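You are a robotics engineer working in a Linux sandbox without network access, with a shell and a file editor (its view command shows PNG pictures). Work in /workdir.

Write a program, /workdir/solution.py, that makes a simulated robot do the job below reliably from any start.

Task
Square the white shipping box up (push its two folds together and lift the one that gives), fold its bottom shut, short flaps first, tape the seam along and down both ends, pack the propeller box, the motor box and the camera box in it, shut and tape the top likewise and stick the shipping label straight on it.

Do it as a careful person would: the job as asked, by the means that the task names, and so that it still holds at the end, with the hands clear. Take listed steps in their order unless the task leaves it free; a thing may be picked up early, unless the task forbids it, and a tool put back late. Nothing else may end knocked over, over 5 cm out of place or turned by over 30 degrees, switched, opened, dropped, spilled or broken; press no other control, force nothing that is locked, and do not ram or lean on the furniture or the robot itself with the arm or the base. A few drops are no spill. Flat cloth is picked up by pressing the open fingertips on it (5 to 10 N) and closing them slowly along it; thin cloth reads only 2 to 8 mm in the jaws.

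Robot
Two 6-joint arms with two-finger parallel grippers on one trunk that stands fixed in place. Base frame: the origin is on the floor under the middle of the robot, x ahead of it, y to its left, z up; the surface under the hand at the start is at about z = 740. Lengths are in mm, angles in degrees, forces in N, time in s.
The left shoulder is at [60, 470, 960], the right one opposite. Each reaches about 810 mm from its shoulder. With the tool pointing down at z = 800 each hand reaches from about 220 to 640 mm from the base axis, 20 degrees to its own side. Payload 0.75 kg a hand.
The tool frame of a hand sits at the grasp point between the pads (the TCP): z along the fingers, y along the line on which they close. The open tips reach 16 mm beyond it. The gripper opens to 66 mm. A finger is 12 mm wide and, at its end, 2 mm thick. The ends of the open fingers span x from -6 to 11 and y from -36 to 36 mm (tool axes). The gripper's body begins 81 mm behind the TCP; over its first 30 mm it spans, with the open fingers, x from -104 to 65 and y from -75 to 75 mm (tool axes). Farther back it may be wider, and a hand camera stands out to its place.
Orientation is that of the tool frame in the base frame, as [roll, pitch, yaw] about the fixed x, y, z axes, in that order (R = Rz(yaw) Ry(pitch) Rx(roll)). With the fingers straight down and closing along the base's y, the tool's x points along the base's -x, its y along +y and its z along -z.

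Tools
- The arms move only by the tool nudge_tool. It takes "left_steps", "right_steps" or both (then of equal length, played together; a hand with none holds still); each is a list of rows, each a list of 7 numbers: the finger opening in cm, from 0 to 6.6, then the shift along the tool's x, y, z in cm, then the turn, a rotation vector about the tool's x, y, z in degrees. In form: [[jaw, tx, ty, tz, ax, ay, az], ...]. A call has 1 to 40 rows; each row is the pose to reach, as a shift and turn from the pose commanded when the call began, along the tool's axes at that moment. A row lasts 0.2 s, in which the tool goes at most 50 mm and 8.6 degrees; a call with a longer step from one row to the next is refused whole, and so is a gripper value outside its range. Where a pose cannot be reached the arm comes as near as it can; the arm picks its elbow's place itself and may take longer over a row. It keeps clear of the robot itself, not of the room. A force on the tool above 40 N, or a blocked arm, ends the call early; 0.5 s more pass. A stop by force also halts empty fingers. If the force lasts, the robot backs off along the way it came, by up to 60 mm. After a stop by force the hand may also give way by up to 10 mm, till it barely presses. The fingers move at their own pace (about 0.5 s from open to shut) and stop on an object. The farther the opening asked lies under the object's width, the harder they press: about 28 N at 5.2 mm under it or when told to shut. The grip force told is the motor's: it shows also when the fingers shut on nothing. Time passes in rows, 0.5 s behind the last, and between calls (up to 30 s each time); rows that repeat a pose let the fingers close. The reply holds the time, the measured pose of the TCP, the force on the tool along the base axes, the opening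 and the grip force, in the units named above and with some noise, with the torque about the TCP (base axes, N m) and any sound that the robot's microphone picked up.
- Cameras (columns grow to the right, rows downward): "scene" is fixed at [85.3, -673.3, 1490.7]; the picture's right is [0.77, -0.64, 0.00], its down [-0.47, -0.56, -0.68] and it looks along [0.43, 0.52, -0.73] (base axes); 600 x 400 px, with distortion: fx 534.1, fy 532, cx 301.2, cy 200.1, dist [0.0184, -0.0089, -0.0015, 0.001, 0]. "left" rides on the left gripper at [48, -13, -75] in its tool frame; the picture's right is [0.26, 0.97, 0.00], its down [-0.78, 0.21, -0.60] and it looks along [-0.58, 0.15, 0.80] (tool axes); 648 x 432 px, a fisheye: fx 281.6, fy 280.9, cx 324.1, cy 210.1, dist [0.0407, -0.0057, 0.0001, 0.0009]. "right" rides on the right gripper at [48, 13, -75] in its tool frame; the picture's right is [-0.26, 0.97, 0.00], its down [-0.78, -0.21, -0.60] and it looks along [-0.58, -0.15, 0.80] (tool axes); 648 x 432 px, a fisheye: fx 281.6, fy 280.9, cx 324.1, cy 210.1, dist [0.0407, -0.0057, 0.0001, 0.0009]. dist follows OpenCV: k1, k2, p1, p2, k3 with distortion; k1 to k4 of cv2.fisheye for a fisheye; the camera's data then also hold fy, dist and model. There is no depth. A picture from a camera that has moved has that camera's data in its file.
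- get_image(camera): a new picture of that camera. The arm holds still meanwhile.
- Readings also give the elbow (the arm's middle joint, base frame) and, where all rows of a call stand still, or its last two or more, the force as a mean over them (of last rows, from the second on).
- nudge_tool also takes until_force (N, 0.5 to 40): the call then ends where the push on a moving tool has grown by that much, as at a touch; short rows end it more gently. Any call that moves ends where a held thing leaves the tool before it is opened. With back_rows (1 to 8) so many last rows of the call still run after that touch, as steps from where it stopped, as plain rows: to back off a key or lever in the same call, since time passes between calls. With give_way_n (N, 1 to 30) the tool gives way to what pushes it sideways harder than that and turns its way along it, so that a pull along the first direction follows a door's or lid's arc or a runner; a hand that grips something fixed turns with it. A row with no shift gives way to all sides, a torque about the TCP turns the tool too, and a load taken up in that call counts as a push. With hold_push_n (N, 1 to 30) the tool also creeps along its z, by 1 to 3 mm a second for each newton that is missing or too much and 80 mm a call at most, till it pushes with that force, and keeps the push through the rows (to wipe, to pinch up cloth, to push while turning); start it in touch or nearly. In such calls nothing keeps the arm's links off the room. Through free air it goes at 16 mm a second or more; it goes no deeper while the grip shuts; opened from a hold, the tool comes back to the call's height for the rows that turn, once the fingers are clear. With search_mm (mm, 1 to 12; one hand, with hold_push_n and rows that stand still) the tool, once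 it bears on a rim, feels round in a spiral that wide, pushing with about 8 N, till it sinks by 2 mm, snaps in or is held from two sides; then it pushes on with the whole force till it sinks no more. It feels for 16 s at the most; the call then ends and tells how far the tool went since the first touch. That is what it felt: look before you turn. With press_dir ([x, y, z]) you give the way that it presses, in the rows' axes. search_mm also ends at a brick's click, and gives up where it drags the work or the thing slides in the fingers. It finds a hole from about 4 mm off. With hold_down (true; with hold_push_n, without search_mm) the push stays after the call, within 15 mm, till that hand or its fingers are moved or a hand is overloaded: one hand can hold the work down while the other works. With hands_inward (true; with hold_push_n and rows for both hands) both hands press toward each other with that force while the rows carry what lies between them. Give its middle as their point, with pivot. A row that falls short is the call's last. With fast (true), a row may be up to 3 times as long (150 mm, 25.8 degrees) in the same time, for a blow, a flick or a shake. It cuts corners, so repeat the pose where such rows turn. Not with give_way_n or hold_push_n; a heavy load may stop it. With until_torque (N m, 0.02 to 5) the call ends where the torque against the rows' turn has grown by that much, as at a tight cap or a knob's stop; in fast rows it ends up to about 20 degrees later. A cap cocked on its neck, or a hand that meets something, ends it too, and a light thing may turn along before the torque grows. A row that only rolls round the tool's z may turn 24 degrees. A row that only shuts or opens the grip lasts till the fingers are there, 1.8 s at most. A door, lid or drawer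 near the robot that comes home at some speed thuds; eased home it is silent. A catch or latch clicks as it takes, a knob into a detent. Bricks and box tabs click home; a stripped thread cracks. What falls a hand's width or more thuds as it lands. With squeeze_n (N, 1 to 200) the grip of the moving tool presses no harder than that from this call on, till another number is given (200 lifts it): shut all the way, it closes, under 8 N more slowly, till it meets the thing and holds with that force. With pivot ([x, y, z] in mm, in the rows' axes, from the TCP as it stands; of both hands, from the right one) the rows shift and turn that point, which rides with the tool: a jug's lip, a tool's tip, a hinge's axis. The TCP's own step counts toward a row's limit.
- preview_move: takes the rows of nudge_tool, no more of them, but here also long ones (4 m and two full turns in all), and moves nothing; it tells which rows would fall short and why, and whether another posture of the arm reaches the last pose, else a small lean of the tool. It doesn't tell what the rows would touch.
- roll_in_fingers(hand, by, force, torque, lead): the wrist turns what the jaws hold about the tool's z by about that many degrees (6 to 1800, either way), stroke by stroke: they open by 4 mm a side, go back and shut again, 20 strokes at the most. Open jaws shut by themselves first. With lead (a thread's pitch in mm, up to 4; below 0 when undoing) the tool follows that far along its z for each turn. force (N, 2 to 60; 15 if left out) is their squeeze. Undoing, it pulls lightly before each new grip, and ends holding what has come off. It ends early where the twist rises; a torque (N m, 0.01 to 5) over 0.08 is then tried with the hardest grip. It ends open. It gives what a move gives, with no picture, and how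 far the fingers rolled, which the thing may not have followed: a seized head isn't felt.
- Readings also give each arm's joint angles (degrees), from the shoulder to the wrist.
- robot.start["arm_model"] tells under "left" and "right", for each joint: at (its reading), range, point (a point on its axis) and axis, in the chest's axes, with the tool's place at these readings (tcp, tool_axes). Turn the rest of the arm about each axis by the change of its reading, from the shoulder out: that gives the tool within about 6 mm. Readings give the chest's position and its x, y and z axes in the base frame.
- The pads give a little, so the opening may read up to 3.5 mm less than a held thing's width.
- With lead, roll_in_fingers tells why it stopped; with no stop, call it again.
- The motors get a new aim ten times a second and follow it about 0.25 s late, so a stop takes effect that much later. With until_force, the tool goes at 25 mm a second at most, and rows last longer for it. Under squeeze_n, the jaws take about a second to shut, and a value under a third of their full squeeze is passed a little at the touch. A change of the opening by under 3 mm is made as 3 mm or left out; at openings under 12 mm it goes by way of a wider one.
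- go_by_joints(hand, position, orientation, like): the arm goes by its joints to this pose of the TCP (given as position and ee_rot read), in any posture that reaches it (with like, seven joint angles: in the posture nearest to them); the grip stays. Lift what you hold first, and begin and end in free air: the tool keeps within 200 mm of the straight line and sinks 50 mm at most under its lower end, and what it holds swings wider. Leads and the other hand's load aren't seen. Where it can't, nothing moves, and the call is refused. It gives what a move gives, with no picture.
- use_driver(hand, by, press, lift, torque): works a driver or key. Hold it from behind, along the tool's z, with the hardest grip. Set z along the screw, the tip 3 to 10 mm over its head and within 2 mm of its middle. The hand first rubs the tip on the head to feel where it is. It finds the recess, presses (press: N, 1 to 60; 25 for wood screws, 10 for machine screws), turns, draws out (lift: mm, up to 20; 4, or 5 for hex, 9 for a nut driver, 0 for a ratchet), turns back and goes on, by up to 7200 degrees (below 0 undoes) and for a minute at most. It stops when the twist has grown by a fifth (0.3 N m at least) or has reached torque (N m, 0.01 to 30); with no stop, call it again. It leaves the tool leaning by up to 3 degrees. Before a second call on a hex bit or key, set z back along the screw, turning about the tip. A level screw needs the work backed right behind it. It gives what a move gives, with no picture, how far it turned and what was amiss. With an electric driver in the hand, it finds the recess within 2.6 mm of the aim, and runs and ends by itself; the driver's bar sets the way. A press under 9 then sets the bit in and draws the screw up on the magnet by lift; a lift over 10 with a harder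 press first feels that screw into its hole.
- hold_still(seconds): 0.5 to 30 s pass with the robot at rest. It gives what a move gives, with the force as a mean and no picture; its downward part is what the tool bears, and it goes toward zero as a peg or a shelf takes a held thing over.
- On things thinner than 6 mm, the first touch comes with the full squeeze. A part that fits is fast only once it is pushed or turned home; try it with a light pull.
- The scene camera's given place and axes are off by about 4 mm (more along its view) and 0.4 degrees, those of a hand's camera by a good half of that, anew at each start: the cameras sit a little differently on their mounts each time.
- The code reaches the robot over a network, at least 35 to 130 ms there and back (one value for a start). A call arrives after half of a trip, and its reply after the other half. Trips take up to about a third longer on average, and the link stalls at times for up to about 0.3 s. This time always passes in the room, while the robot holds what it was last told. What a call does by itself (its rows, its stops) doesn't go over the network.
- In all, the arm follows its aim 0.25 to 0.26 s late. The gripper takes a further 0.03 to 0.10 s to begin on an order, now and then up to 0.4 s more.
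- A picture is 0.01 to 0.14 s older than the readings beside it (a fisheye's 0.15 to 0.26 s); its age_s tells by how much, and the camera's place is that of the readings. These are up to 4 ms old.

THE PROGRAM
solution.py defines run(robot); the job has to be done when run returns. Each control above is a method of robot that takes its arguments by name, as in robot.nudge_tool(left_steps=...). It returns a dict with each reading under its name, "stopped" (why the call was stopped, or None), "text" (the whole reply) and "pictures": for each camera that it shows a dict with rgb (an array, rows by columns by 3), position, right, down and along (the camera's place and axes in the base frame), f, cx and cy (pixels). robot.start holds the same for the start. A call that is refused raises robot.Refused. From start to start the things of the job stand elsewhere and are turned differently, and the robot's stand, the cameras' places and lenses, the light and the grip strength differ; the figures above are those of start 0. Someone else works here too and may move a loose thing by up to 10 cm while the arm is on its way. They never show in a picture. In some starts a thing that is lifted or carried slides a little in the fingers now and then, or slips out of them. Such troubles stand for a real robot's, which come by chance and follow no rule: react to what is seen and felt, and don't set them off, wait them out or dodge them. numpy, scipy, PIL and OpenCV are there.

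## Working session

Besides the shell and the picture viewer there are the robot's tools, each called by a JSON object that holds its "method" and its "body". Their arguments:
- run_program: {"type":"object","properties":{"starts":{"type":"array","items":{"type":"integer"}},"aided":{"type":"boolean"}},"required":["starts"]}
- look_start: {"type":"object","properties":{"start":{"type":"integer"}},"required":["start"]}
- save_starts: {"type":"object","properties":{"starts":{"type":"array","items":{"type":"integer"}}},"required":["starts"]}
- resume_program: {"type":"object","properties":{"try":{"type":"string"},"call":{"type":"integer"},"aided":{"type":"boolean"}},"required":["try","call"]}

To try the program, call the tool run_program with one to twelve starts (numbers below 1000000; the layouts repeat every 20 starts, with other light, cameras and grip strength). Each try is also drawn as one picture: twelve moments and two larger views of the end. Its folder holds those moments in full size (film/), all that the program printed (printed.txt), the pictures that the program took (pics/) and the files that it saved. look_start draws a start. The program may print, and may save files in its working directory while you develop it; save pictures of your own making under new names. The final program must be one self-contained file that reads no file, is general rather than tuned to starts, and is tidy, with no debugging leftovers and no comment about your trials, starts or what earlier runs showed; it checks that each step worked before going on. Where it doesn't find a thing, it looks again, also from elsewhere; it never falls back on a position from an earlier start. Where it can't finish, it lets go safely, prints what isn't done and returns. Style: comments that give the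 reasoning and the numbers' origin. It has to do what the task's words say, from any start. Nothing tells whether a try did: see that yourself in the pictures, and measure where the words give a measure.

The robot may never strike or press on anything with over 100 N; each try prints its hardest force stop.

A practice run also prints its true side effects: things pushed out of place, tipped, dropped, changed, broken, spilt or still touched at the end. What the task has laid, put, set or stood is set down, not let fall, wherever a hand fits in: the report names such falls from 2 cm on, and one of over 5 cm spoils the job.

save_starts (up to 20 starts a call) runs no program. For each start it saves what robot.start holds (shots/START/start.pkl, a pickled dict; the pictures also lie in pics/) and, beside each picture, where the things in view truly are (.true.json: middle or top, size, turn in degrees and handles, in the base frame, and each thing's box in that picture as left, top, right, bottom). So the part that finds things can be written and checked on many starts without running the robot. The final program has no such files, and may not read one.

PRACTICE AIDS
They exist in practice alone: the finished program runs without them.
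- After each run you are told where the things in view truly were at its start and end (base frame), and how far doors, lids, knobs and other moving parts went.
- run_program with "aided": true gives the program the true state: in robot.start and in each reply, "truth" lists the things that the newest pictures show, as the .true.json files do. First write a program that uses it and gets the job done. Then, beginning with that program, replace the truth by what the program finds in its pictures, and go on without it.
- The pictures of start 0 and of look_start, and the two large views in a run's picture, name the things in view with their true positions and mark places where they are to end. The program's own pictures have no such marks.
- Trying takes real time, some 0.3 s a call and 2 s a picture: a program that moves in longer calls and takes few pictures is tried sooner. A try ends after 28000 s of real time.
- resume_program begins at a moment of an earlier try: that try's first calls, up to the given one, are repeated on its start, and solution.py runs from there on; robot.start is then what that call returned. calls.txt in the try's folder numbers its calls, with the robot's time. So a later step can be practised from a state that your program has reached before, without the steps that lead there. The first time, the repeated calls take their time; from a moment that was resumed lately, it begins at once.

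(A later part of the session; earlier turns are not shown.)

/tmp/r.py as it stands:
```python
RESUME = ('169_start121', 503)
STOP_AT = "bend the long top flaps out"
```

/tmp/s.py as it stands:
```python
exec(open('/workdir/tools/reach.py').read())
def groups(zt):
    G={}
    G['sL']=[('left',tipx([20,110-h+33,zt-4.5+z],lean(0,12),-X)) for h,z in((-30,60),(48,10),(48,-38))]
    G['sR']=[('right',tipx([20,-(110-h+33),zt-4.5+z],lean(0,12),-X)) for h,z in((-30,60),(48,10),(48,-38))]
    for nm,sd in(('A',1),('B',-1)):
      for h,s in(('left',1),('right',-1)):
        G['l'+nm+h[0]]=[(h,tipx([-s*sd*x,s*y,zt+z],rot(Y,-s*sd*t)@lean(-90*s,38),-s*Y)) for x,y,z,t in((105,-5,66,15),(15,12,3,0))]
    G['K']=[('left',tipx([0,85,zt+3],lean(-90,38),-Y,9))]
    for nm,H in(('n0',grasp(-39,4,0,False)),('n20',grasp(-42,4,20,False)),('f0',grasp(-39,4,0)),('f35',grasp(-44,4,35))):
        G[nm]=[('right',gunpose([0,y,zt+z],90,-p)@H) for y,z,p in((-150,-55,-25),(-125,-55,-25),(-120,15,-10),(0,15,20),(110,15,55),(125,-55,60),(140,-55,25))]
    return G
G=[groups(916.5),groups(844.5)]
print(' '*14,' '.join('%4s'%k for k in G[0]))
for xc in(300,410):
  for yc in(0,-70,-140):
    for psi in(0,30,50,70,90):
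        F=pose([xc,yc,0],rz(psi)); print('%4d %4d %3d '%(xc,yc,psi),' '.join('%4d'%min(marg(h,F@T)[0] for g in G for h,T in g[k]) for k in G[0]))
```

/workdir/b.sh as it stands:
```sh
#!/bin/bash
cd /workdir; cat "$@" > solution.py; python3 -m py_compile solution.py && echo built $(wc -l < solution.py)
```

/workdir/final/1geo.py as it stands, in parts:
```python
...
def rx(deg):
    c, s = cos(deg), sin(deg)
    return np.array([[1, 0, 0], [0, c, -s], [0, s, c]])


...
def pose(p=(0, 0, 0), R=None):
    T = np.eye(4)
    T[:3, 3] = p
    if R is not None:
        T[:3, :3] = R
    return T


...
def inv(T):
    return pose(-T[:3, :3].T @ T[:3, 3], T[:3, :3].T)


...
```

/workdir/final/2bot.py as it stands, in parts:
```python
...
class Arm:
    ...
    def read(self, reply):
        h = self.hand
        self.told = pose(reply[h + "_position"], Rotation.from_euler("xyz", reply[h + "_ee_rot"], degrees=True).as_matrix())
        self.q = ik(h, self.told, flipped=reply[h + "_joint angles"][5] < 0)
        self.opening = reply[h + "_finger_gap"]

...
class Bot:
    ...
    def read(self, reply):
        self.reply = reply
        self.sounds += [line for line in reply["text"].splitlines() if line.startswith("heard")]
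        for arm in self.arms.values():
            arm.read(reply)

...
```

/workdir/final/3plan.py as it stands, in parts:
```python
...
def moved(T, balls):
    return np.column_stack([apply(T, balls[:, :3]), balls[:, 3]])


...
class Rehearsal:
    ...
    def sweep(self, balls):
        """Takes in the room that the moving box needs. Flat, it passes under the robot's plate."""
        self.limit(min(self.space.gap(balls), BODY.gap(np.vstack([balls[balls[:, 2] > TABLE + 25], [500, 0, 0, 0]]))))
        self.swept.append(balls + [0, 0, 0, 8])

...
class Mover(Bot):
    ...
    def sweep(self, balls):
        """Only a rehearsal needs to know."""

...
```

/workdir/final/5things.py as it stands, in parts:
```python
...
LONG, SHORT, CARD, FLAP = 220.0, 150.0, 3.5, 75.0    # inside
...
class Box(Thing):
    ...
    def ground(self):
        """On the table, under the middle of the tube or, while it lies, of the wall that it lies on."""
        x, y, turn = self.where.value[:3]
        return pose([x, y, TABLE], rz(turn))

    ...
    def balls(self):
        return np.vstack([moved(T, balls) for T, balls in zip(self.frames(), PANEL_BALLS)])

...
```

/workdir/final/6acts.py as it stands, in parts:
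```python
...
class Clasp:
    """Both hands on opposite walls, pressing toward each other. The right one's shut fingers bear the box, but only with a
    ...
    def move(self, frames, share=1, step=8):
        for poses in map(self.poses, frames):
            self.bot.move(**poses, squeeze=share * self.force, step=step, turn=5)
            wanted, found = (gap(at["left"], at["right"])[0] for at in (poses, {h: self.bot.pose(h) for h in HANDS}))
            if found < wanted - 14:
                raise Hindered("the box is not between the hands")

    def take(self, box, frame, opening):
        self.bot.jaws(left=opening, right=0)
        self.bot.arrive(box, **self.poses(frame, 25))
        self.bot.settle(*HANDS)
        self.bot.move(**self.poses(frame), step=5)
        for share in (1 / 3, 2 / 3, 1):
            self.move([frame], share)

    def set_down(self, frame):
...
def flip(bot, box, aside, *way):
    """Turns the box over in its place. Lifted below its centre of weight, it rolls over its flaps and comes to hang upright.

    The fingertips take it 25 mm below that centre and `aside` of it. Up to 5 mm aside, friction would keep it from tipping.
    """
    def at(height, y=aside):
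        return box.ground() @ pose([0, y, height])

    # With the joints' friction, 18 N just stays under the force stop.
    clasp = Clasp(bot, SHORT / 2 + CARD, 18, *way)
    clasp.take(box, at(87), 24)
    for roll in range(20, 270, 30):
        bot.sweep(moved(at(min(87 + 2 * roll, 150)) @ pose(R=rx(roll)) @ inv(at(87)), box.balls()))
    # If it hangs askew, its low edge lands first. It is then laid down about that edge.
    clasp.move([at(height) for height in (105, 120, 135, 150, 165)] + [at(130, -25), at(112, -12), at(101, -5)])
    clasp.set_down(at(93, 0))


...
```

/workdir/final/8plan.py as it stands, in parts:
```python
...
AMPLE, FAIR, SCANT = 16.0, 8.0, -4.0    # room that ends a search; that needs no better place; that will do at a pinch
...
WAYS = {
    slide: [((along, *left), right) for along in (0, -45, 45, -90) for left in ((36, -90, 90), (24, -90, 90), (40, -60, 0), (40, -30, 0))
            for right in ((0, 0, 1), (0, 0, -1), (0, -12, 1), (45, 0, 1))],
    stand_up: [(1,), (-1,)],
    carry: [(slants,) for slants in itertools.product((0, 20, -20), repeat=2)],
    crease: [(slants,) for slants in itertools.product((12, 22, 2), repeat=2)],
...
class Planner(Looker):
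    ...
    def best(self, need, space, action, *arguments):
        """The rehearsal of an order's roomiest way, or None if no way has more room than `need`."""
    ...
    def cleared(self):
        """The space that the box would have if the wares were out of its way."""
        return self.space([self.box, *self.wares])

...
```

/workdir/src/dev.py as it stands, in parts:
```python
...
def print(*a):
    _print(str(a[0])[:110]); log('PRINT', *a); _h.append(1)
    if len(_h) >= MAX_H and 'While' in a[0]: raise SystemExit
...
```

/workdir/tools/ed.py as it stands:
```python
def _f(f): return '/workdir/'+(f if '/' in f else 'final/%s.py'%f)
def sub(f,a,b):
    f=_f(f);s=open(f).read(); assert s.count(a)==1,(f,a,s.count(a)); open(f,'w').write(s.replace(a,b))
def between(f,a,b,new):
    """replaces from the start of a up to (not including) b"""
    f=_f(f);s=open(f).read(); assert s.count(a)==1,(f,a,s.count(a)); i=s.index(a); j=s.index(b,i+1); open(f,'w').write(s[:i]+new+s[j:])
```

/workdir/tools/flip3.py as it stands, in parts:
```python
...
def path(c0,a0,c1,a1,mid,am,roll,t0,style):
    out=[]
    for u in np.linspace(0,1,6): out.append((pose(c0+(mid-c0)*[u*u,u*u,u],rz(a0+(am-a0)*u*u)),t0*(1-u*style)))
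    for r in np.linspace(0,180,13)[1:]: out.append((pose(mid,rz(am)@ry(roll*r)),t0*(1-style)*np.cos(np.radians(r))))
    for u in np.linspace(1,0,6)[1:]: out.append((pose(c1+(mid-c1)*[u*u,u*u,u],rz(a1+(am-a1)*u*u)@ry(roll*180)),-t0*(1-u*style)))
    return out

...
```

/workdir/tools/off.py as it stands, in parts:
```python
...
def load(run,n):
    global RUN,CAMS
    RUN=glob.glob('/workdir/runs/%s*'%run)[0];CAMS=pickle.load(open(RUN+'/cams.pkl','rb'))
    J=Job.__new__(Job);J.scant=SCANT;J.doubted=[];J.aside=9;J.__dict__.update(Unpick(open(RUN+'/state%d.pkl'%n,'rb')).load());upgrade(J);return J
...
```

```bash
cd /workdir; sed -n '1,/^class Gun/p' final/5things.py
```

```text
# ---------------------------------------------------------------------------------------------------------------
# The things of the job. Their sizes were measured in the pictures.


def cuboid(size, centre=(0, 0, 0)):
    return np.array(list(itertools.product((-0.5, 0.5), repeat=3))) * size + centre


class Thing:
    """A rigid thing, on the table (`where` holds x, y and its turn) or in a hand (`slip` is how it has slid there).

    `shapes` are its coloured solids, `own_blocks` the room that it takes, `levels` the heights and colours by which it is
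    sought, within `region` and `turns`. After a fall it may rest in any of its `stances`.
    """

    mass, middle, tip, width, shaded, sunk = 0.05, np.zeros(3), np.zeros(3), 0.0, False, 0.0
    stance, stances, tilt = None, [], np.eye(3)

    def __init__(self, name):
        self.name, self.holder, self.in_hand, self.met, self.packed, self.lost = name, None, None, 0.0, False, False
        # Jaws fix a thing along their own y; it slides across that and turns about it.
        self.where, self.slip = Unknown([60, 60, 30]), Unknown([6, 1.5, 6, 2, 8, 2])

    @property
    def unknowns(self):
        return [self.slip if self.holder else self.where]

    def frame(self):
        if self.holder:
            return self.holder.pose @ nudged(self.slip.value) @ self.in_hand
        x, y, turn = self.where.value[:3]
        return pose([x, y, self.height], rz(turn) @ self.tilt)

    def frames(self):
        return [self.frame()] * len(self.shapes)

    def solids(self):
        return [(apply(T, corners), colour) for T, (corners, colour) in zip(self.frames(), self.shapes)]

    def blocks(self):
        return [(self.frame() @ T, half) for T, half in self.own_blocks]

    def own_balls(self):
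        return fill(self.own_blocks)

    def ascent(self, grasp):
        """The poses through which it is lifted, relative to where it lies."""
        return [pose(height * Z) for height in (8, 40, 75)]

    def rest(self, stance):
        self.stance = stance

    def at(self, *where, stance=None):
        """A copy that stands elsewhere, for planning."""
        twin = copy.copy(self)
        twin.holder, twin.where = None, Unknown(self.where.spread, [*where, *self.where.value[len(where):]])
        if stance:
            twin.rest(stance)
        return twin

    def guesses(self):
        twins = (self.at(stance=stance) for stance in self.stances)
        return [self.at()] + [twin for twin in twins if max(gap(twin.frame(), self.frame())) > 1]

    def leanings(self):
        """Copies that stand for the ways in which it may lean on something after a fall."""
        return []

    def become(self, twin):
        self.rest(twin.stance)
        self.where.expect(twin.where.value)
        self.met = twin.met

    def taken_by(self, arm, in_hand):
        self.holder, self.in_hand, arm.held = arm, in_hand, self
        self.slip.expect(0)

    def set_free(self):
        T = self.frame()
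        self.where.expect([*T[:2, 3], heading(T[:, 0]), *self.where.value[3:]])
        self.rest(self.stance)
        self.holder.held = self.holder = None


class Ware(Thing):
    """One of the three small boxes.

    Its slot: x, y and turn in the shipping box, the roll that keeps the hand off the near flap, and how far from its
    middle it is held. The hand fits in only with its rail along the box, so the wares lie crosswise; and they keep to
    the middle, where the short flaps do not reach when they are creased.
    """

    region, turns = ((160, 700), (-250, 450)), np.arange(-90, 90, 5)

    def __init__(self, name, size, colour, slot):
        super().__init__(name)
        self.colour, self.slot = colour, slot
        a, b, c = size
        self.stances = [sides for sides in dict.fromkeys([size, (a, c, b), (b, c, a)]) if sides[2] < 2 * sides[0]]
        self.rest(size)

    def rest(self, stance):
        """A stance is the length, width and height that it then has."""
        self.stance, self.size, self.width, self.height = stance, vec(*stance), stance[1], TABLE + stance[2] / 2
        self.shapes, self.own_blocks = [(cuboid(stance), self.colour)], [block([0, 0, 0], stance)]
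        self.levels, self.own_balls = [(TABLE + stance[2] - 8, self.colour)], fill(self.own_blocks)

    def is_flat(self):
        return self.stance == self.stances[0]

    def landings(self):
        """The poses in which to let it go so that it lies flat here. On edge, it tips over by itself from 38 degrees on."""
        _, width, height = self.size
        return [self.frame()] if self.is_flat() else [
            self.frame() @ pose([0, -side * height / 2, -height / 2], rx(-side * 50)) @ pose([0, -side * width / 2, height / 2]) for side in (1, -1)]


class Gun(Thing):
```

```bash
cd /workdir; cat final/7look.py
```

```text
# ---------------------------------------------------------------------------------------------------------------
# Looking

# Joint angles from which the hand cameras see the whole mat. They are spread over the postures that the job needs,
# so that each joint's zero error shows, and they keep 100 mm above the table.
SURVEY = {
    "left": [(-16, 21, 112, -89, 81, -38), (-21, 12, 104, -67, 60, -105), (-54, 38, 56, -2, 91, -95), (-67, 38, 65, 17, 87, 7),
             (-39, 43, 50, -41, 91, 40), (-84, 55, 46, 63, 96, 125), (-90, 25, 86, 65, 40, 146), (-91, 8, 116, 69, 64, 90),
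             (-54, -6, 131, -18, 19, 87)],
    "right": [(-24, -22, 135, 34, 90, -54), (-23, -17, 144, 62, 49, 104), (-5, 16, 114, 60, 84, 70), (60, 48, 41, 5, 80, 136),
              (61, 10, 109, -10, 34, 12), (68, -26, 152, -66, 36, -10), (45, 34, 74, -9, 111, -49), (70, 50, 52, -45, 113, -135),
              (97, 22, 104, -67, 78, -118)]}
OVERVIEW = {"left": [pose([300, 300, 1040], ry(200)), pose([370, 130, 1050], ry(180))],
            "right": [pose([360, -500, 1040], ry(195)), pose([370, -200, 1060], ry(180))]}
# Until they are found: where things may lie on the table, and where the leaflet may stand at the nearest.
UNSEEN_THINGS = [block([500, 0, 780], [700, 1600, 100]), block([547, -150, 871], [10, 1260, 282], ry(20)), block([800, -150, 870], [410, 1260, 280])]
# A thing counts as seen if the pictures have edges along this share of its outline; chance gives less than half of it.
# With the second share, no better fit is sought.
SEEN, SURE = 0.4, 0.6


class Looker(Mover):
    """Adds the cameras, and with them the knowledge of where the things are."""

    def __init__(self, robot):
        super().__init__(robot)
        self.mounts = {h: inv(arm.told) @ told_pose(robot.start["pictures"][h]) for h, arm in self.arms.items()}
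        # How far each camera sits off its given place.
        self.seats = {"scene": Unknown([4, 4, 6, 0.4, 0.4, 0.4]), **{h: Unknown([2, 2, 3.5, 0.25, 0.25, 0.25]) for h in HANDS}}
        self.wares = [Ware("propeller box", (140, 44, 30), YELLOW, (0, -40, 180, 10, 38)),
                      Ware("motor box", (52, 52, 40), RED, (41, 24, 0, 3, 0)),
                      Ware("camera box", (70, 48, 34), BLUE, (-32, 24, 180, 3, 8))]
        self.box, self.gun, self.label = Box(), Gun(), Label("label")
        self.feeder, self.leaflet = Feeder("label feeder"), Leaflet("leaflet")
        self.mat, self.doubted = None, []

    def shoot(self, camera):
        picture = self.robot.get_image(camera=camera)["pictures"][camera]
        T, seat, arm = told_pose(picture), self.seats[camera], self.arms.get(camera)
        if arm:
            q = arm.q = ik(camera, T @ inv(self.mounts[camera]))
        # The other arm cannot hide what a hand holds from that hand's camera.
        balls = np.vstack([true_balls(a, a.q, a.opening) for a in ([arm] if arm and arm.held else self.arms.values())])
        if arm:
            return Shot(picture, lambda: arm.pose_at(q) @ self.mounts[camera] @ nudged(seat.value), [arm.errors, seat], balls)
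        return Shot(picture, lambda: T @ nudged(seat.value), [seat], balls)

    def others(self, thing):
        return [t for t in self.things if t is not thing]

    def tour(self):
        """Pictures of the whole mat, from all those survey postures that are free."""
        shots = []
        self.travel(**REST)
        for h in HANDS:
            for T in OVERVIEW[h] + [fk(h, q) for q in SURVEY[h]]:
                if not self.things or self.rehearse(self.space(), 20, lambda bot: bot.travel(**{h: T})).room > 20:
                    self.travel(**{h: T})
                    shots.append(self.shoot(h))
            self.travel(**{h: REST[h]})
        return shots + [self.shoot("scene")]

    def survey(self):
        """Finds all things, and from them the errors of the arms and the cameras."""
        self.fixed, shots = UNSEEN_THINGS, []
        errors = [arm.errors for arm in self.arms.values()] + list(self.seats.values())
        things = [*self.wares, self.box, self.gun, self.label]
        for _ in range(2):
            shots += self.tour()
            rough_fit(shots, self.wares, errors)
            # The boxes, which both hands see, correct the arms so far that the rest can be found.
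            for group in (things[:4], things):
                for thing in [thing for thing in (*group, self.leaflet) if thing.met < SURE]:
                    twins = list(seek(shots, thing))
                    for twin in twins:
                        fit(shots, [twin])
                    thing.become(max(twins, key=lambda twin: twin.met))
                fit(shots, group, [self.leaflet], errors)
            missing = [thing.name for thing in things if thing.met < SEEN]
            if not missing:
                break
        else:
            raise GiveUp("cannot find the " + ", ".join(missing))
        fit(shots, [self.leaflet], things, reaches=WIDE)
        self.feeder.where.expect(self.label.where.value)
        self.things = [*things, self.feeder, self.leaflet]
        cells = np.stack(np.meshgrid(np.arange(100, 900, 10), np.arange(-800, 520, 10), TABLE), axis=3)[:, :, 0]
        kinds = np.array([shot.kind_at(shot.pixels(cells.reshape(-1, 3)).reshape(*cells.shape[:2], 2)) for shot in shots])
        green = (kinds == MAT).sum(axis=0) > 1 + 0.5 * (kinds != UNSEEN).sum(axis=0)
        green = cv2.morphologyEx(green.astype(np.uint8), cv2.MORPH_OPEN, np.ones((4, 4), np.uint8))
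        self.mat = cv2.convexHull(cells[green > 0][:, :2].astype(np.float32))
        # Other work, all of it low, lies a hand's width beyond both ends of the mat.
        self.fixed = [block([500, y, TABLE], [1000, 1000, 80]) for y in (self.mat[:, 0, 1].min() - 570, self.mat[:, 0, 1].max() + 570)]

    def inside_mat(self, points):
        """How far inside the mat's edge the outermost point is. The mat ends where the table does."""
        return min(cv2.pointPolygonTest(self.mat, (float(p[0]), float(p[1])), True) for p in points)

    def viewpoint(self, hand, target, azimuth):
        """A free pose from which the hand's camera looks past the fingers at the target, about toward `azimuth`."""
        space, plain = self.space(), (0, -20, 20, -45, 45)
        stands = [(elevation, *rest) for elevation, swings in ((48, plain), (60, plain), (40, (-60, 60)), (75, plain))
                  for rest in itertools.product((430, 370, 310), swings, (1, -1))]
        for elevation, distance, swing, up in stands:
            sight = lean(azimuth + swing, 90 - elevation)
            T = pose(target - distance * sight, axes_zx(sight, np.cross(up * Z, sight)) @ rx(-7)) @ inv(self.mounts[hand])
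            if self.rehearse(space, 25, lambda bot: bot.travel(**{hand: T})).room > 25:
                return T
        return REST[hand]

    def views(self, targets, azimuths=(-60, 105)):
        """Pictures from all cameras; each hand looks at its target."""
        self.jaws(**{h: OPEN for h, arm in self.arms.items() if not arm.held})
        self.travel(**{h: self.viewpoint(h, *aim) for h, *aim in zip(HANDS, targets, azimuths)})
        return [self.shoot(camera) for camera in self.seats]

    def look(self, thing, *guesses):
        """Looks at a thing from both sides and takes the state that fits best. Gives the pictures.

        The guesses are copies of the thing, the likeliest first. Unless one fits well, they are sought all over the mat, at
        last from many more places.
        """
        guesses, others, found = guesses or thing.guesses(), self.others(thing), []
        thing.become(guesses[0])
        thing.lost = True
        shots = self.views([thing.frame()[:3, 3]] * 2)
        # A thing that may have fallen over has many ways to fit by half, and none that fits as well as it did.
        for effort, enough in enumerate((SURE, SURE, 0.3) if thing.stances else (SURE, SEEN, SEEN)):
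            if effort == 2:
                shots, guesses = shots + self.tour(), [*guesses, *thing.leanings()]
            # A ware may be hidden in most pictures; where it is not, it has to show its colour.
            clear = [shot.behind(others, thing.colour) for shot in shots] if thing in self.wares else shots
            for guess in guesses:
                for twin in seek(clear, guess) if effort else [guess.at()]:
                    fit(shots, [twin], others, reaches=WIDE)
                    shows = thing not in self.wares or share(shots, apply(twin.frame(), cuboid(twin.size / 2)), twin.colour) > 0.4
                    found += [(twin, 10 * (guess is guesses[0]))] * int(shows and twin.met > min(enough, SEEN))
            if any(twin.met > enough for twin, _ in found):
                best, _ = max(found, key=lambda pair: self.evidence(shots, pair[0], others) + pair[1])
                thing.become(best)
                thing.lost = False
                return shots
        raise GiveUp(f"cannot find the {thing.name}")

    def evidence(self, shots, guess, others):
        """Sight lines through the guess count against it where they show the mat, and for it where only it could hide the mat."""
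        count = 200 * guess.met
        for shot in shots:
            eye, kind, through = shot.frames()[0][:3, 3], shot.kind[2::4, 2::4].ravel(), shot.covered_by([guess])
            hiding = shot.sight[through & ~shot.covered_by(others) & (kind != MAT) & (kind != UNSEEN) & (shot.sight[:, 2] < 0)]
            count += sum(self.inside_mat([eye + line * (TABLE - eye[2]) / line[2]]) > 0 for line in hiding) - np.sum(through & (kind == MAT))
        return count

    def arrive(self, thing, **poses):
        self.travel(**poses)
        return self.check(thing, [*poses] + ["scene"] * (thing is self.box))

    def check(self, thing, cameras, earlier=()):
        """Checks that a thing is still there, and gives the pictures. A small thing's place is measured anew from them."""
        shots, guess = [*earlier, *map(self.shoot, cameras)], thing.at()
        fit(shots, [guess], self.others(thing))
        far, turned = gap(guess.frame(), thing.frame())
        if thing is self.box:
            # Either sign alone misleads: the hands hide much of the outline, and card in the shade looks as green as the mat.
            suspect = (guess.met < 0.25 or far > 8 or turned > 4) and share(shots, thing.inner_points(), MAT) > 0.04
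        else:
            # It may have been moved between two pictures, so the newest has to show it by itself.
            newest = guess.at()
            fit(shots[-1:], [newest], self.others(thing), reaches=(3,))
            suspect = min(guess.met, newest.met) < SEEN or far > 15
            thing.become(thing.at() if suspect else guess)
        # An alarm is followed by a better look. If that found the thing in its place, the alarm is not raised again.
        if suspect and all((np.array(gap(T, thing.frame())) > [7, 3]).any() for T in self.doubted):
            self.doubted.append(thing.frame())
            raise Moved(f"the {thing.name} seems to have been moved")
        return shots

    def hold(self, hand, thing, grasp):
        """Checks that the hand holds the thing, and gives the grasp as the hand's camera shows it."""
        on_table = not thing.holder
        self.bear(hand, thing, grasp)
        arm, shot = self.arms[hand], self.shoot(hand)
        if thing is self.label:
            # Its glue keeps it from sliding. It shows only its edge to this camera, but the feeder has to be bare.
            left_behind = thing.at()
            fit([shot], [left_behind])
            if left_behind.met > 0.6:
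                thing.set_free()
                raise Hindered("the label is still on its feeder")
            return grasp
        for droop in (0, -12, 12, -24, 24):
            thing.slip.expect([0, 0, 0, 0, droop, 0])
            fit([shot], [thing], reaches=WIDE)
            if thing.met > 0.5:
                break
        # What seems to be a shift or turn that the jaws forbid is an error of the camera.
        thing.taken_by(arm, nudged(thing.slip.value * [1, 0, 1, 0, 1, 0] * (thing.met > 0.5)) @ thing.in_hand)
        # If it seems to be sunk into the table, the hand is higher than reckoned and has to set it down lower.
        thing.sunk = thing.height - thing.frame()[2, 3] if on_table else thing.sunk
        return inv(thing.in_hand)
```

```bash
cd /workdir; sed -n '/^class Box/,$p' final/5things.py; sed -n '/^def shove/,/^def flare/p' final/6acts.py; sed -n 1,60p final/8plan.py
```

```text
class Box(Thing):
    """The shipping box. Its y runs along the long walls, its z along the tube, toward the flaps that are worked on.

    `where` also holds the corner angle (0 flat, 90 square), `flaps` the angles (0 upright, 90 shut) of those flaps at
    +y, -y, +x and -x. It lies on the long wall at -x, stands on its open top flaps, or stands on its shut bottom.
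    """

    region = (200, 600), (-330, 100)
    shapes = [(part, WHITE) for length, hinge in zip((SHORT, SHORT, LONG, LONG), HINGES) for part in (
        cuboid([CARD, length, 2 * hinge], [CARD / 2, 0, 0]), *[cuboid([CARD, length - 6, FLAP], [0, 0, FLAP / 2])] * 2)]

    def __init__(self):
        super().__init__("shipping box")
        self.where, self.flaps = Unknown([60, 60, 30, 10], [0, 0, 0, 2]), Unknown([3] * 4)
        self.stance = "lying"

    @property
    def unknowns(self):
        return [self.where] if self.stance == "lying" else [self.where, self.flaps]

    @property
    def height(self):
        return TABLE + {"lying": CARD, "on flaps": LONG_HINGE + FLAP, "on bottom": LONG_HINGE + CARD / 2}[self.stance]

    @property
    def turns(self):
        return np.arange(-45, 46 if self.stance == "lying" else 135, 3)

    @property
    def shaded(self):
        return self.stance != "lying"

    @property
    def levels(self):
        return [(self.height + dz, WHITE) for dz in ((3 + SHORT / 2 * sin(self.corner - 2),) if self.stance == "lying" else (-40, 40))]

    @property
    def corner(self):
        return self.where.value[3]

    def is_shut(self):
        """Only tape keeps the long flaps this flat."""
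        return self.flaps.value[2:].min() > 75

    def ground(self):
        """On the table, under the middle of the tube or, while it lies, of the wall that it lies on."""
        x, y, turn = self.where.value[:3]
        return pose([x, y, TABLE], rz(turn))

    def frame(self):
        T = shifted(self.ground(), (self.height - TABLE) * Z)
        return T @ pose(R=ry(-90)) @ pose(rz(self.corner) @ (-SHORT / 2 * Y)) if self.stance == "lying" else T

    def rim(self):
        """Level with the hinges of the long flaps; shut, these lie with half their thickness above it."""
        return self.frame() @ pose(LONG_HINGE * Z)

    def frames(self):
        middle, across = self.frame(), rz(self.corner) @ -Y
        walls = [pose(LONG / 2 * Y, rz(self.corner)), pose(-LONG / 2 * Y, rz(self.corner + 180)),
                 pose(SHORT / 2 * across), pose(-SHORT / 2 * across, rz(180))]
        below = rx(180) @ ry(-90 * (self.stance == "on bottom"))
        return [middle @ wall @ part for wall, hinge, angle in zip(walls, HINGES, self.flaps.value) for part in (
            np.eye(4), pose([CARD / 2, 0, hinge], ry(-angle)), pose([CARD / 2, 0, -hinge], below))]

    def blocks(self):
        return [(T @ pose(corners.mean(axis=0)), np.ptp(corners, axis=0) / 2) for T, (corners, _) in zip(self.frames(), self.shapes)]

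    def balls(self):
        return np.vstack([moved(T, balls) for T, balls in zip(self.frames(), PANEL_BALLS)])

    def inner_points(self):
        """Points on the walls, well inside their edges."""
        spots = np.array([(CARD / 2, y, z) for y in np.linspace(-1, 1, 9) for z in np.linspace(-42, 42, 5)])
        return np.vstack([apply(T, spots * [1, length / 2 - 6, 1]) for T, length in zip(self.frames()[::3], (SHORT, SHORT, LONG, LONG))])

    def floor_points(self):
        """Points inside the upright box, level with the tops of the wares."""
        return apply(self.ground(), [(x, y, 36) for x in range(-70, 71, 7) for y in range(-105, 106, 7)])

    def tape_track(self):
        """Points that the tape has to cover on the seam and on each end, with the normals there."""
        rim = self.rim()
        seam = apply(rim, [(x, y, CARD) for x in (-9, 9) for y in range(-104, 105, 8)]), rim[:3, 2]
        return [seam] + [(apply(rim, [(x, side * (LONG / 2 + CARD), z) for x in (-9, 9) for z in range(-40, -9, 5)]), side * rim[:3, 1]) for side in (1, -1)]

    def footing(self):
        """The corners on which it rests."""
        if self.stance == "lying":
            return apply(self.ground(), cuboid([2 * LONG_HINGE, LONG + SHORT, 0], [0, -SHORT / 2, 0]))
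        return np.vstack([apply(T, [[0, -LONG / 2, 0], [0, LONG / 2, 0]]) for T in self.frames()[6::3]])

    def at(self, *where, corner=None, stance=None, flaps=None):
        twin = super().at(*where, stance=stance)
        twin.where.expect([*twin.where.value[:3], twin.corner if corner is None else corner])
        twin.flaps = Unknown(self.flaps.spread, self.flaps.value if flaps is None else flaps)
        return twin

    def become(self, twin):
        super().become(twin)
        self.flaps.expect(twin.flaps.value)


PANEL_BALLS = [fill([block(corners.mean(axis=0), np.ptp(corners, axis=0))]) for corners, _ in Box.shapes]
def shove(bot, box, target, turn, *way):
    """Carries the box between the hands, by its long walls or (turn 90) by its ends, once its flaps give no hold."""
    # Flared flaps would be in the way of hands at the long walls.
    turn = 90 if box.flaps.value.min() < -10 else turn
    start, end = (b.rim() @ pose(-28 * Z, rz(turn)) for b in (box, target or box))
    clasp = Clasp(bot, (LONG / 2 if turn else SHORT / 2) + CARD, 13, *way)
    clasp.take(box, start, OPEN)
    frames = [shifted(blend(start, end, s), 9 * Z) for s in np.linspace(0, 1, 7)]
    clasp.move(frames)
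    for T in frames[2::2]:
        bot.sweep(moved(T @ inv(start), box.balls()))
    clasp.set_down(end)


def flare(bot, box, slants):


# ---------------------------------------------------------------------------------------------------------------
# Planning. The arms reach little, so each stage of the work has its own place, found by rehearsing it there.
# An order is (space, action, arguments...); the space holds what the action must not touch.

AMPLE, FAIR, SCANT = 16.0, 8.0, -4.0    # room that ends a search; that needs no better place; that will do at a pinch

# The ways in which an action can be done, the plainest first.
WAYS = {
    slide: [((along, *left), right) for along in (0, -45, 45, -90) for left in ((36, -90, 90), (24, -90, 90), (40, -60, 0), (40, -30, 0))
            for right in ((0, 0, 1), (0, 0, -1), (0, -12, 1), (45, 0, 1))],
    stand_up: [(1,), (-1,)],
    carry: [(slants,) for slants in itertools.product((0, 20, -20), repeat=2)],
    crease: [(slants,) for slants in itertools.product((12, 22, 2), repeat=2)],
    fold: [(swings,) for swings in itertools.product((35, 50, 20), repeat=2)],
    topple: list(itertools.product((15, 40, -10), (0, 180, 90, 270))),
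    heave: [(along, facing, slant, drag) for along in (-120, -80) for drag in (0, 100, 200) for slant in (0, 25, -25) for facing in (-1, 1)],
    tape: list(itertools.product((66,), (0, 25, -25))),
    flip: list(itertools.product((50, 40), (-30, -45))),
    shove: [(*way, facing) for facing in (1, -1) for way in itertools.product((0, 90), (55, 42, 65), (-30, -45, 30))],
    flare: [(slants,) for slants in itertools.product((12, 24, 0), repeat=2)],
    stick: [(0,), (-30,), (30,)],
}


class Planner(Looker):
    def __init__(self, robot):
        super().__init__(robot)
        self.handling, self.scant = self.box, SCANT

    def best(self, need, space, action, *arguments):
        """The rehearsal of an order's roomiest way, or None if no way has more room than `need`."""
        best = None
        for way in WAYS.get(action, [()]):
            rehearsal = self.rehearse(space, need, action, *arguments, *way)
            if rehearsal.room > need:
                best, need = rehearsal, rehearsal.room + 2
                best.way = way
                if need > AMPLE:
                    break
        return best

    def room(self, need, orders):
        """The least room that the orders have, or `need` if they have no more than that."""
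        least = AMPLE
        for order in orders:
            best = self.best(need, *order)
            if not best:
                return need
            least = min(least, best.room)
        return least

    def way(self, action, thing, *arguments, touching=()):
        if thing.lost:
            raise Hindered(f"it is not known where the {thing.name} is")
        best = self.best(self.scant, self.space([thing, *touching]), action, thing, *arguments)
        if not best:
            raise NoRoom(f"no room to {action.__name__.replace('_', ' ')} the {thing.name}")
        return best.way
```

```bash
cd /workdir; cat tools/off.py; cat r.sh; ls runs | tail -32; grep -h "turn the box over" runs/169_start12*/printed.txt | head -20
```

```text
"""offline view of a run: J=load(run,state); shot(n); draw(shots,things)"""
import sys,pickle,glob,json,os
from PIL import Image,ImageDraw
for f in sorted(glob.glob('/workdir/final/[1-9]*.py')): exec(compile(open(f).read(),f,'exec'))
np.set_printoptions(suppress=True,linewidth=200,precision=1)
class Unpick(pickle.Unpickler):
    def persistent_load(s,k): return None if k=='robot' else globals()[k]
def load(run,n):
    global RUN,CAMS
    RUN=glob.glob('/workdir/runs/%s*'%run)[0];CAMS=pickle.load(open(RUN+'/cams.pkl','rb'))
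    J=Job.__new__(Job);J.scant=SCANT;J.doubted=[];J.aside=9;J.__dict__.update(Unpick(open(RUN+'/state%d.pkl'%n,'rb')).load());upgrade(J);return J
def shot(n):
    cam,T,*B=CAMS[n];P=sorted((p for p in glob.glob(RUN+'/pics/*.png') if '/000_' not in p),key=lambda p:int(p.split('/')[-1].split('_')[0]));f=P[sorted(CAMS).index(n)-len(CAMS)][:-4];assert f.endswith(cam),(f,cam);pic=json.load(open(f+'.json'));pic['rgb']=np.array(Image.open(f+'.png').convert('RGB'))
    pic.setdefault('model','pinhole')
    s=Shot(pic,lambda:T,[],B[0] if B else np.array([[0,0,-9000,1.]]));s.n=n;return s
PAL=np.array([(0,110,0),(255,255,255),(255,255,0),(255,0,0),(0,0,255),(255,140,0),(90,90,90),(0,0,0),(140,80,20)],np.uint8)
def draw(shots,things,others=(),kinds=True,cols=None,reach=3,out='/workdir/v/m.png',crop=None):
    rows=[]
    for s in shots:
        im=s.rgb.copy();pts=[]
        for t,(solid,P,N,off) in edge_matches(s,things,others,reach).items():
            for p,o in zip(s.pixels(P),off):
                if np.isfinite(p).all(): cv2.circle(im,(int(round(p[0])),int(round(p[1]))),1,(0,255,255) if abs(o)<1.5 else (255,0,255),-1);pts.append(p)
        ims=[im]+([PAL[s.kind]] if kinds else [])
        if crop and pts:
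            c=np.clip(np.mean(pts,axis=0),crop/2,np.array(im.shape[1::-1])-crop/2).astype(int);ims=[i[c[1]-crop//2:c[1]+crop//2,c[0]-crop//2:c[0]+crop//2] for i in ims]
        else: ims=[np.pad(i,((0,432-i.shape[0]),(0,648-i.shape[1]),(0,0))) for i in ims]
        ims[0]=cv2.putText(np.ascontiguousarray(ims[0]),str(s.n),(3,14),0,0.5,(255,255,0));rows.append(np.hstack(ims))
    cols=cols or 1;rows+=[rows[0]*0]*(-len(rows)%cols)
    Image.fromarray(np.vstack([np.hstack(rows[k:k+cols]) for k in range(0,len(rows),cols)])).save(out)
exec(open('/workdir/tools/why.py').read())
def upgrade(job):
    for t in [job.gun, job.gun_home]:
        if len(t.where.value) == 3:
            t.where = Unknown([60, 60, 30, .01, .01, .01], [*t.where.value, 0, 0, 0]); [t.__dict__.pop(k, 0) for k in ('tilt', 'height', 'levels')]; t.rest(t.stance or 'plate')
    for t in [*job.things, *job.wares, job.label, job.gun_home]: t.__dict__.setdefault('lost', False)
    for w in job.wares:
        if w.stance is None: w.__dict__.update({k: v for k, v in Ware(w.name, tuple(int(x) for x in w.size), w.shapes[0][1], w.slot).__dict__.items() if k in ('colour', 'stances', 'stance')})
#!/bin/bash
# r.sh [run call [stop_at]]: dev build
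cd /workdir; : > /tmp/r.py
[ -n "$1" ] && [ "$1" != - ] && echo "RESUME = ('$(basename $(ls -d runs/$1*|head -1))', $2)" >> /tmp/r.py
[ -n "$3" ] && echo "STOP_AT = \"$3\"" >> /tmp/r.py
./b.sh final/*.py src/dev.py /tmp/r.py $EXTRA
163_start102
163_start103
163_start104
163_start105
164_start105
165_start106
165_start107
165_start108
165_start109
165_start110
165_start111
166_start112
166_start113
166_start114
166_start115
166_start116
166_start117
166_start118
166_start119
167_start113
168_start119
169_start120
169_start121
169_start122
169_start123
169_start124
169_start125
169_start126
169_start127
169_start128
169_start129
170_start121
```

```bash
cd /workdir; cat tools/lg.sh; cat > /tmp/fl.py <<'E'
exec(open('/workdir/tools/off.py').read())
import re
def mk(top):
    def f(bot, box, aside, *way):
        def at(height, y=aside):
            return box.ground() @ pose([0, y, height])
        clasp = Clasp(bot, SHORT / 2 + CARD, 18, *way)
        clasp.take(box, at(87), 24)
        for roll in range(20, 270, 30):
            bot.sweep(moved(at(min(87 + 2 * roll, 150)) @ pose(R=rx(roll)) @ inv(at(87)), box.balls()))
        clasp.move([at(height) for height in (105, 120, 135, 150, 165, top)] + [at(130, -25), at(112, -12), at(101, -5)])
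        clasp.set_down(at(93, 0))
    WAYS[f]=WAYS[flip];return f
fs=[mk(165),mk(178)]
for d in sorted(glob.glob('/workdir/runs/16[569]_*')):
    txt=''.join(open(f).read() for f in glob.glob(d+'/*.txt')+glob.glob(d+'/*.log'))
    m=re.findall(r'STEP (\d+) turn the box over',txt)
    if not m: print(d,'none');continue
    J=load(os.path.basename(d),int(m[-1]))
    out=[]
    for f in fs:
        b=J.best(SCANT,J.cleared(),f,J.box,9);out.append(b and (round(b.room),b.way))
    print(os.path.basename(d),out)
E
python3 /tmp/fl.py
```

```text
#!/bin/bash
# lg.sh run_start from to : compact log between call numbers
f=$(ls -d /workdir/runs/$1* | head -1)/out.txt
sed -E 's/ +/ /g; s/\(the readings are.*//; s/; the commanded pose.*//; s/ (BB|FB|LB|RB|BW|RW)=[0-9]+//g; s/ t=[0-9]+//; s/the force on the tool passed its limit//' $f | awk -v a=${2:-0} -v b=${3:-9999} '{ if ($1 ~ /^[0-9]+$/) n=$1; else if ($1=="STEP"||$1=="call") n=$2; if ($2 ~ /^(left|right)$/) n=m; m=n; if (n+0>=a && n+0<=b) print }' | cut -c1-${W:-170}
165_start106 [(18, (50, -30)), (18, (50, -30))]
165_start107 [(21, (50, -30)), (21, (50, -30))]
165_start108 [(18, (50, -30)), (18, (50, -30))]
165_start109 [(16, (50, -30)), (16, (50, -30))]
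165_start110 [(15, (50, -30)), (15, (50, -30))]
165_start111 [(10, (50, -30)), (10, (50, -30))]
166_start112 [(12, (50, -30)), (12, (50, -30))]
166_start113 [(15, (50, -30)), (15, (50, -30))]
166_start114 [(19, (50, -30)), (19, (50, -30))]
166_start115 [(17, (50, -30)), (17, (50, -30))]
166_start116 [(14, (50, -30)), (14, (50, -30))]
166_start117 [(15, (50, -30)), (15, (50, -30))]
166_start118 [(11, (50, -30)), (11, (50, -30))]
166_start119 [(16, (50, -30)), (16, (50, -30))]
169_start120 [(21, (50, -45)), (21, (50, -45))]
169_start121 [(18, (50, -45)), (18, (50, -45))]
169_start122 [(11, (50, -30)), (11, (50, -30))]
169_start123 [(14, (50, -30)), (14, (50, -30))]
169_start124 [(19, (50, -30)), (19, (50, -30))]
169_start125 [(18, (50, -30)), (18, (50, -30))]
169_start126 [(16, (50, -30)), (16, (50, -30))]
169_start127 [(17, (50, -30)), (17, (50, -30))]
169_start128 [(15, (50, -30)), (15, (50, -30))]
169_start129 [(9, (50, -30)), (9, (50, -30))]
```

```bash
cd /workdir; cp -r final final_bak23; python3 - <<'E'
exec(open('/workdir/tools/ed.py').read())
sub('6acts','''    # If it hangs askew, its low edge lands first. It is then laid down about that edge.
    clasp.move([at(height) for height in (105, 120, 135, 150, 165)] + [at(130, -25), at(112, -12), at(101, -5)])
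''','''    # Its farthest corner is 140 mm from the fingertips. Well clear of the table, it is given time to swing through.
    clasp.move([at(height) for height in (105, 120, 135, 150, 165, 178, 178, 178, 178)])
    # If it hangs askew, its low edge lands first. It is then laid down about that edge.
    clasp.move([at(150), at(130, -25), at(112, -12), at(101, -5)])
''')
E
./r.sh 169_start121 503 "pack the propeller box"; cat src/dev.py
```

```text
built 2684


# ---- development only
import pickle, time, traceback
np.set_printoptions(precision=1, suppress=True, linewidth=220)
_out = open('out.txt', 'w'); _print = print
def log(*a): _print(*a, file=_out, flush=True)
MAX_H = 7; _h = []
def print(*a):
    _print(str(a[0])[:110]); log('PRINT', *a); _h.append(1)
    if len(_h) >= MAX_H and 'While' in a[0]: raise SystemExit
RESUME = None; VERB = False
TRUE = {'shipping box': 'white shipping box', 'tape gun': 'blue tape gun'}
class Count:
    def __init__(s, r): s.r = r; s.start = r.start; s.n = 0; s.Refused = r.Refused; s.truth = {}; s.heard = []; s.t = 0
    def __getattr__(s, k):
        f = getattr(s.r, k)
        def g(**kw):
            s.n += 1
            try: r = f(**kw)
            except s.Refused as e: log('  call', s.n, k, 'REFUSED', str(e)[:150]); raise
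            s.t = r.get('t', s.t)
            if k == 'get_image':
                for x in r.get('truth') or []: s.truth[x['name']] = dict(x, n=s.n)
                return r
            extra = [l for l in r.get('text', '').split('\n') if l and not l.startswith(('t:', 'left_', 'right_', 'chest', 'left joints', 'right joints', 'stopped in')) and 'stops so far' not in l]
            s.heard += ['%d:%s' % (s.n, l[7:30]) for l in extra if l.startswith('heard')]; extra = [l for l in extra if not l.startswith('heard')]
            if r.get('stopped') or extra: log('  call', s.n, 'STOP', (r.get('stopped') or '')[:100], [e[:120] for e in extra])
            return r
        return g
class Pick(pickle.Pickler):
    def persistent_id(s, o):
        if isinstance(o, Count): return 'robot'
        if isinstance(o, type) and globals().get(o.__name__) is o: return o.__name__
class Unpick(pickle.Unpickler):
    def persistent_load(s, k): return None if k == 'robot' else globals()[k]
_share = share
def share(shots, points, colour, outward=None, unseen=0):
    v = _share(shots, points, colour, outward, unseen)
    if colour == MAT or v < 0.9: log('    share', colour, len(points), '%.2f' % v)
    return v
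class Dev(Job):
    def views(s, targets, *a):
        shots = super().views(targets, *a)
        if a:
            rim = s.box.rim()
            log('    tape', *[''.join('.+#'[int(2.99 * _share(shots, apply(rim, [(x, side * 113.5, z) for x in (-9, 0, 9)]), TAPE, side * rim[:3, 1]))] for z in range(-2, -75, -5)) for side in (-1, 1)],
                ''.join('.+#'[int(2.99 * _share(shots, apply(rim, [(x, y, CARD) for x in (-9, 9)]), TAPE, Z))] for y in range(-108, 109, 6)),
                'facing', *['%.2f' % (unit(x.frames()[0][:3, 3] - t) @ rim[:3, 1]) for x, t in zip(shots[1:], targets)])
        return shots
    def n(s): return s.robot.n
    def shoot(s, camera):
        shot = super().shoot(camera); shot.n = s.n(); shot.camera = camera
        s.__dict__.setdefault('cams', {})[s.n()] = (camera, shot.frames()[0], np.vstack([true_balls(a, a.q, a.opening) for a in s.arms.values()])); return shot
    def tell(s, thing):
        tr = s.robot.truth; fresh = lambda k: tr[k] if k in tr and tr[k]['n'] > s.n() - 4 else None
        if thing is s.box:
            a = ' '.join(''.join(w[0] for w in k.replace('white shipping ', '').split()[1:3]).upper() + '=%.0f' % v['now'] for k, v in sorted(tr.items()) if 'now' in v and fresh(k) and abs(v['now']) > 3)
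            t = fresh('white shipping box'); off = ''
            if t:
                W = [T @ [CARD / 2, 0, 0, 1] for T in thing.frames()[6::3]]
                d = min((w[:3] - t['centre'] for w in W), key=np.linalg.norm); off = 'off %s yaw %s tilt %s' % (d, t.get('yaw'), t.get('tilt'))
            return '%s %s fl %s met %.2f | %s %s' % (thing.stance, thing.where.value, thing.flaps.value.round(), thing.met, off, a)
        t = fresh(next((k for k in tr if thing.name in k and (thing.name != 'label' or k.endswith('label'))), ''))
        T = thing.frame()
        return '%s %s %s %.1f met %.2f | %s' % (thing.name, (str(thing.stance) + str(thing.where.value[3:])) if thing.stances and (thing.stance != list(thing.stances)[0] or thing is s.gun and not thing.rests_on('plate')) else '', T[:3, 3], heading(T[:, 0]), thing.met, 'off %s yaw %s tilt %s' % (T[:3, 3] - t['centre'], t.get('yaw'), t.get('tilt')) if t else '')
    def look(s, thing, *g):
        shots = super().look(thing, *g)
        log('  ', s.n(), 'look', s.tell(thing)); s.dump(); return shots
    def arrive(s, thing, **poses):
        r = super().arrive(thing, **poses)
        if thing is not s.box and VERB: log('  ', s.n(), 'arrive', s.tell(thing))
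        return r
    def hold(s, hand, thing, grasp):
        r = super().hold(hand, thing, grasp); D = inv(grasp) @ r
        if VERB or thing.met < 0.5 or (np.array(gap(grasp, r)) > [5, 5]).any(): log('  ', s.n(), 'hold', s.tell(thing), 'moved', D[:3, 3], logr(D[:3, :3]))
        return r
    def do(s, action, thing, *args, touching=()):
        b = s.best(-200, s.space([thing, *touching]), action, thing, *args); n = s.n()
        log(' ', n, action.__name__, thing.name[:6], *(['room %.0f' % b.room, b.way] if b else ['NO ROOM']), *[a.where.value for a in args if isinstance(a, Box)])
        if b and b.room < 4: why(s, s.space([thing, *touching]), action, thing, *args, *b.way, top=2, print=lambda *a: log('     ', *a))
        try: super().do(action, thing, *args, touching=touching)
        finally:
            if s.robot.heard: log('    heard', ' '.join(s.robot.heard)); s.robot.heard = []
    def dump(s): pickle.dump(s.__dict__.get('cams'), open('cams.pkl', 'wb'))
    def attempt(s, name, act):
        with open('state%d.pkl' % s.n(), 'wb') as f: Pick(f).dump(s.__dict__)
        log('STEP', s.n(), name, 't=%.0f cpu=%.0f' % (s.robot.t, time.process_time()))
        if name == STOP_AT: raise SystemExit
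        return super().attempt(name, act)
    def take_over(s):
        if not (RESUME and s.n() == RESUME[1]): super().take_over()
    def work(s):
        if RESUME: s.gun_home = s.home
        super().work()
    def survey(s):
        if RESUME: return
        super().survey()
        log('  survey', *['%.2f' % t.met for t in s.things[:6]], s.box.where.value, *[s.arms[h].errors.value[:6] for h in HANDS])
STOP_AT = None
exec(open('/workdir/tools/why.py').read())
def run(robot):
    if not RESUME: pickle.dump({k: v if k != 'pictures' else {c: {a: b for a, b in p.items() if a != 'rgb'} for c, p in v.items()} for k, v in robot.start.items()}, open('start.pkl', 'wb'))
    job = Dev.__new__(Dev) if RESUME else Dev(Count(robot))
    if RESUME:
        d = Unpick(open('/workdir/runs/%s/state%d.pkl' % RESUME, 'rb')).load(); d['robot'] = Count(robot); job.__dict__.update(dict(sounds=[], scant=SCANT, doubted=[], aside=9, pinch=22, fold_tried=False), **d); job.robot.n = RESUME[1]
        for a in job.arms.values(): a.jaw_sent = a.jaw
        Dev.home = job.gun_home; upgrade(job)
    try: job.run()
    except SystemExit: pass
    except Exception: log(traceback.format_exc())
    job.dump(); log('END', job.n(), 't=%.0f cpu=%.0f' % (job.robot.t, time.process_time()))
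def upgrade(job):
    for t in [job.gun, job.gun_home]:
        if len(t.where.value) == 3:
            t.where = Unknown([60, 60, 30, .01, .01, .01], [*t.where.value, 0, 0, 0]); [t.__dict__.pop(k, 0) for k in ('tilt', 'height', 'levels')]; t.rest(t.stance or 'plate')
    for t in [*job.things, *job.wares, job.label, job.gun_home]: t.__dict__.setdefault('lost', False)
    for w in job.wares:
        if w.stance is None: w.__dict__.update({k: v for k, v in Ware(w.name, tuple(int(x) for x in w.size), w.shapes[0][1], w.slot).__dict__.items() if k in ('colour', 'stances', 'stance')})
```

{"method": "resume_program", "body": {"try": "169_start121", "call": 503, "aided": true}}

```text
start 121: the program ran to its end; ended at 1026 s after 72 calls; force stops 0; side effects: none; picture: runs/171_start121/film.png
truly, at the start (base frame, mm): white shipping box middle [346.0, -149.0, 742.0], turned -60.0 degrees; propeller box middle [339.0, 127.0, 755.0], turned -83.0 degrees; white shipping box inside top [307.0, -171.0, 818.0], turned -60.0 degrees; motor box middle [257.0, 23.0, 760.0], turned 11.0 degrees; camera box middle [233.0, 169.0, 757.0], turned -111.0 degrees; shipping label middle [504.0, 105.0, 815.0], turned -96.0 degrees; white shipping box left bottom flap middle [255.0, -161.0, 748.0], turned to 0.0 degrees (shut 90.0, open 0.0); white shipping box left wall middle [329.0, -119.0, 748.0], turned to 2.0 degrees (shut 90.0, open 0.0); white shipping box front bottom flap middle [269.0, -193.0, 742.0], turned to 0.0 degrees (shut 90.0, open 0.0); white shipping box back bottom flap middle [343.0, -324.0, 751.0], turned to 0.0 degrees (shut 90.0, open 0.0); white shipping box back wall middle [420.0, -280.0, 751.0], turned to 178.0 degrees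 (shut 90.0, open 0.0); white shipping box left top flap middle [403.0, -77.0, 748.0], turned to 0.0 degrees (shut 90.0, open 0.0); white shipping box front top flap middle [424.0, -106.0, 742.0], turned to 0.0 degrees (shut 90.0, open 0.0); white shipping box right bottom flap middle [364.0, -352.0, 744.0], turned to -0.0 degrees (shut 90.0, open 0.0); white shipping box back top flap middle [497.0, -236.0, 751.0], turned to 0.0 degrees (shut 90.0, open 0.0); label feeder middle [530.0, 102.0, 777.0], turned -96.0 degrees
truly, at the end (base frame, mm): white shipping box middle [314.0, -79.0, 792.0], turned 138.0 degrees; propeller box middle [270.0, 280.0, 755.0], turned 0.0 degrees; white shipping box inside top [366.0, -22.0, 748.0], turned 138.0 degrees; motor box middle [393.0, 280.0, 760.0], turned 180.0 degrees; camera box middle [495.0, 260.0, 757.0], turned -141.0 degrees; shipping label middle [504.0, 105.0, 815.0], turned -96.0 degrees; white shipping box right top flap middle [280.0, 55.0, 877.0], turned to -0.4 degrees (shut 90.0, open 0.0); white shipping box left top flap middle [446.0, -95.0, 877.0], turned to 0.1 degrees (shut 90.0, open 0.0); white shipping box front top flap middle [300.0, -95.0, 875.0], turned to -33.2 degrees (shut 90.0, open 0.0); white shipping box back top flap middle [426.0, 54.0, 875.0], turned to -32.6 degrees (shut 90.0, open 0.0); white shipping box right wall middle [280.0, 55.0, 792.0], turned to 87.4 degrees (shut 90.0, open 0.0); white shipping box left wall middle [447.0, -95.0, 792.0], turned to 87.4 degrees (shut 90.0, open 0.0); white shipping box back wall middle [412.0, 39.0, 792.0], turned to 92.6 degrees (shut 90.0, open 0.0); white shipping box right bottom flap middle [310.0, 30.0, 746.0], turned to 89.9 degrees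 (shut 90.0, open 0.0); white shipping box left bottom flap middle [417.0, -71.0, 746.0], turned to 89.9 degrees (shut 90.0, open 0.0); white shipping box front bottom flap middle [340.0, -51.0, 742.0], turned to 90.2 degrees (shut 90.0, open 0.0)
truly, parts that move: white shipping box left bottom flap turns from 90 (shut) to 0 (open) degrees: 0 at the start, 0 to 91.2 on the way, 89.9 at the end; white shipping box left wall turns from 90 (shut) to 0 (open) degrees: 2 at the start, 2 to 87.4 on the way, 87.4 at the end; white shipping box front bottom flap turns from 90 (shut) to 0 (open) degrees: 0 at the start, 0 to 90.3 on the way, 90.2 at the end; white shipping box back bottom flap turns from 90 (shut) to 0 (open) degrees: 0 at the start, 0 to 90.1 on the way, 90 at the end; white shipping box back wall turns from 90 (shut) to 0 (open) degrees: 178 at the start, 92.6 to 178 on the way, 92.6 at the end; white shipping box left top flap turns from 90 (shut) to 0 (open) degrees: 0 at the start, -0.3 to 0.4 on the way, 0.1 at the end; white shipping box front top flap turns from 90 (shut) to 0 (open) degrees: 0 at the start, -68.3 to 1.6 on the way, -33.2 at the end; white shipping box right bottom flap turns from 90 (shut) to 0 (open) degrees: -0 at the start, -0 to 91.2 on the way, 89.9 at the end
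```

```bash
cd /workdir; EXTRA="" ./r.sh
```

```text
built 2682
```

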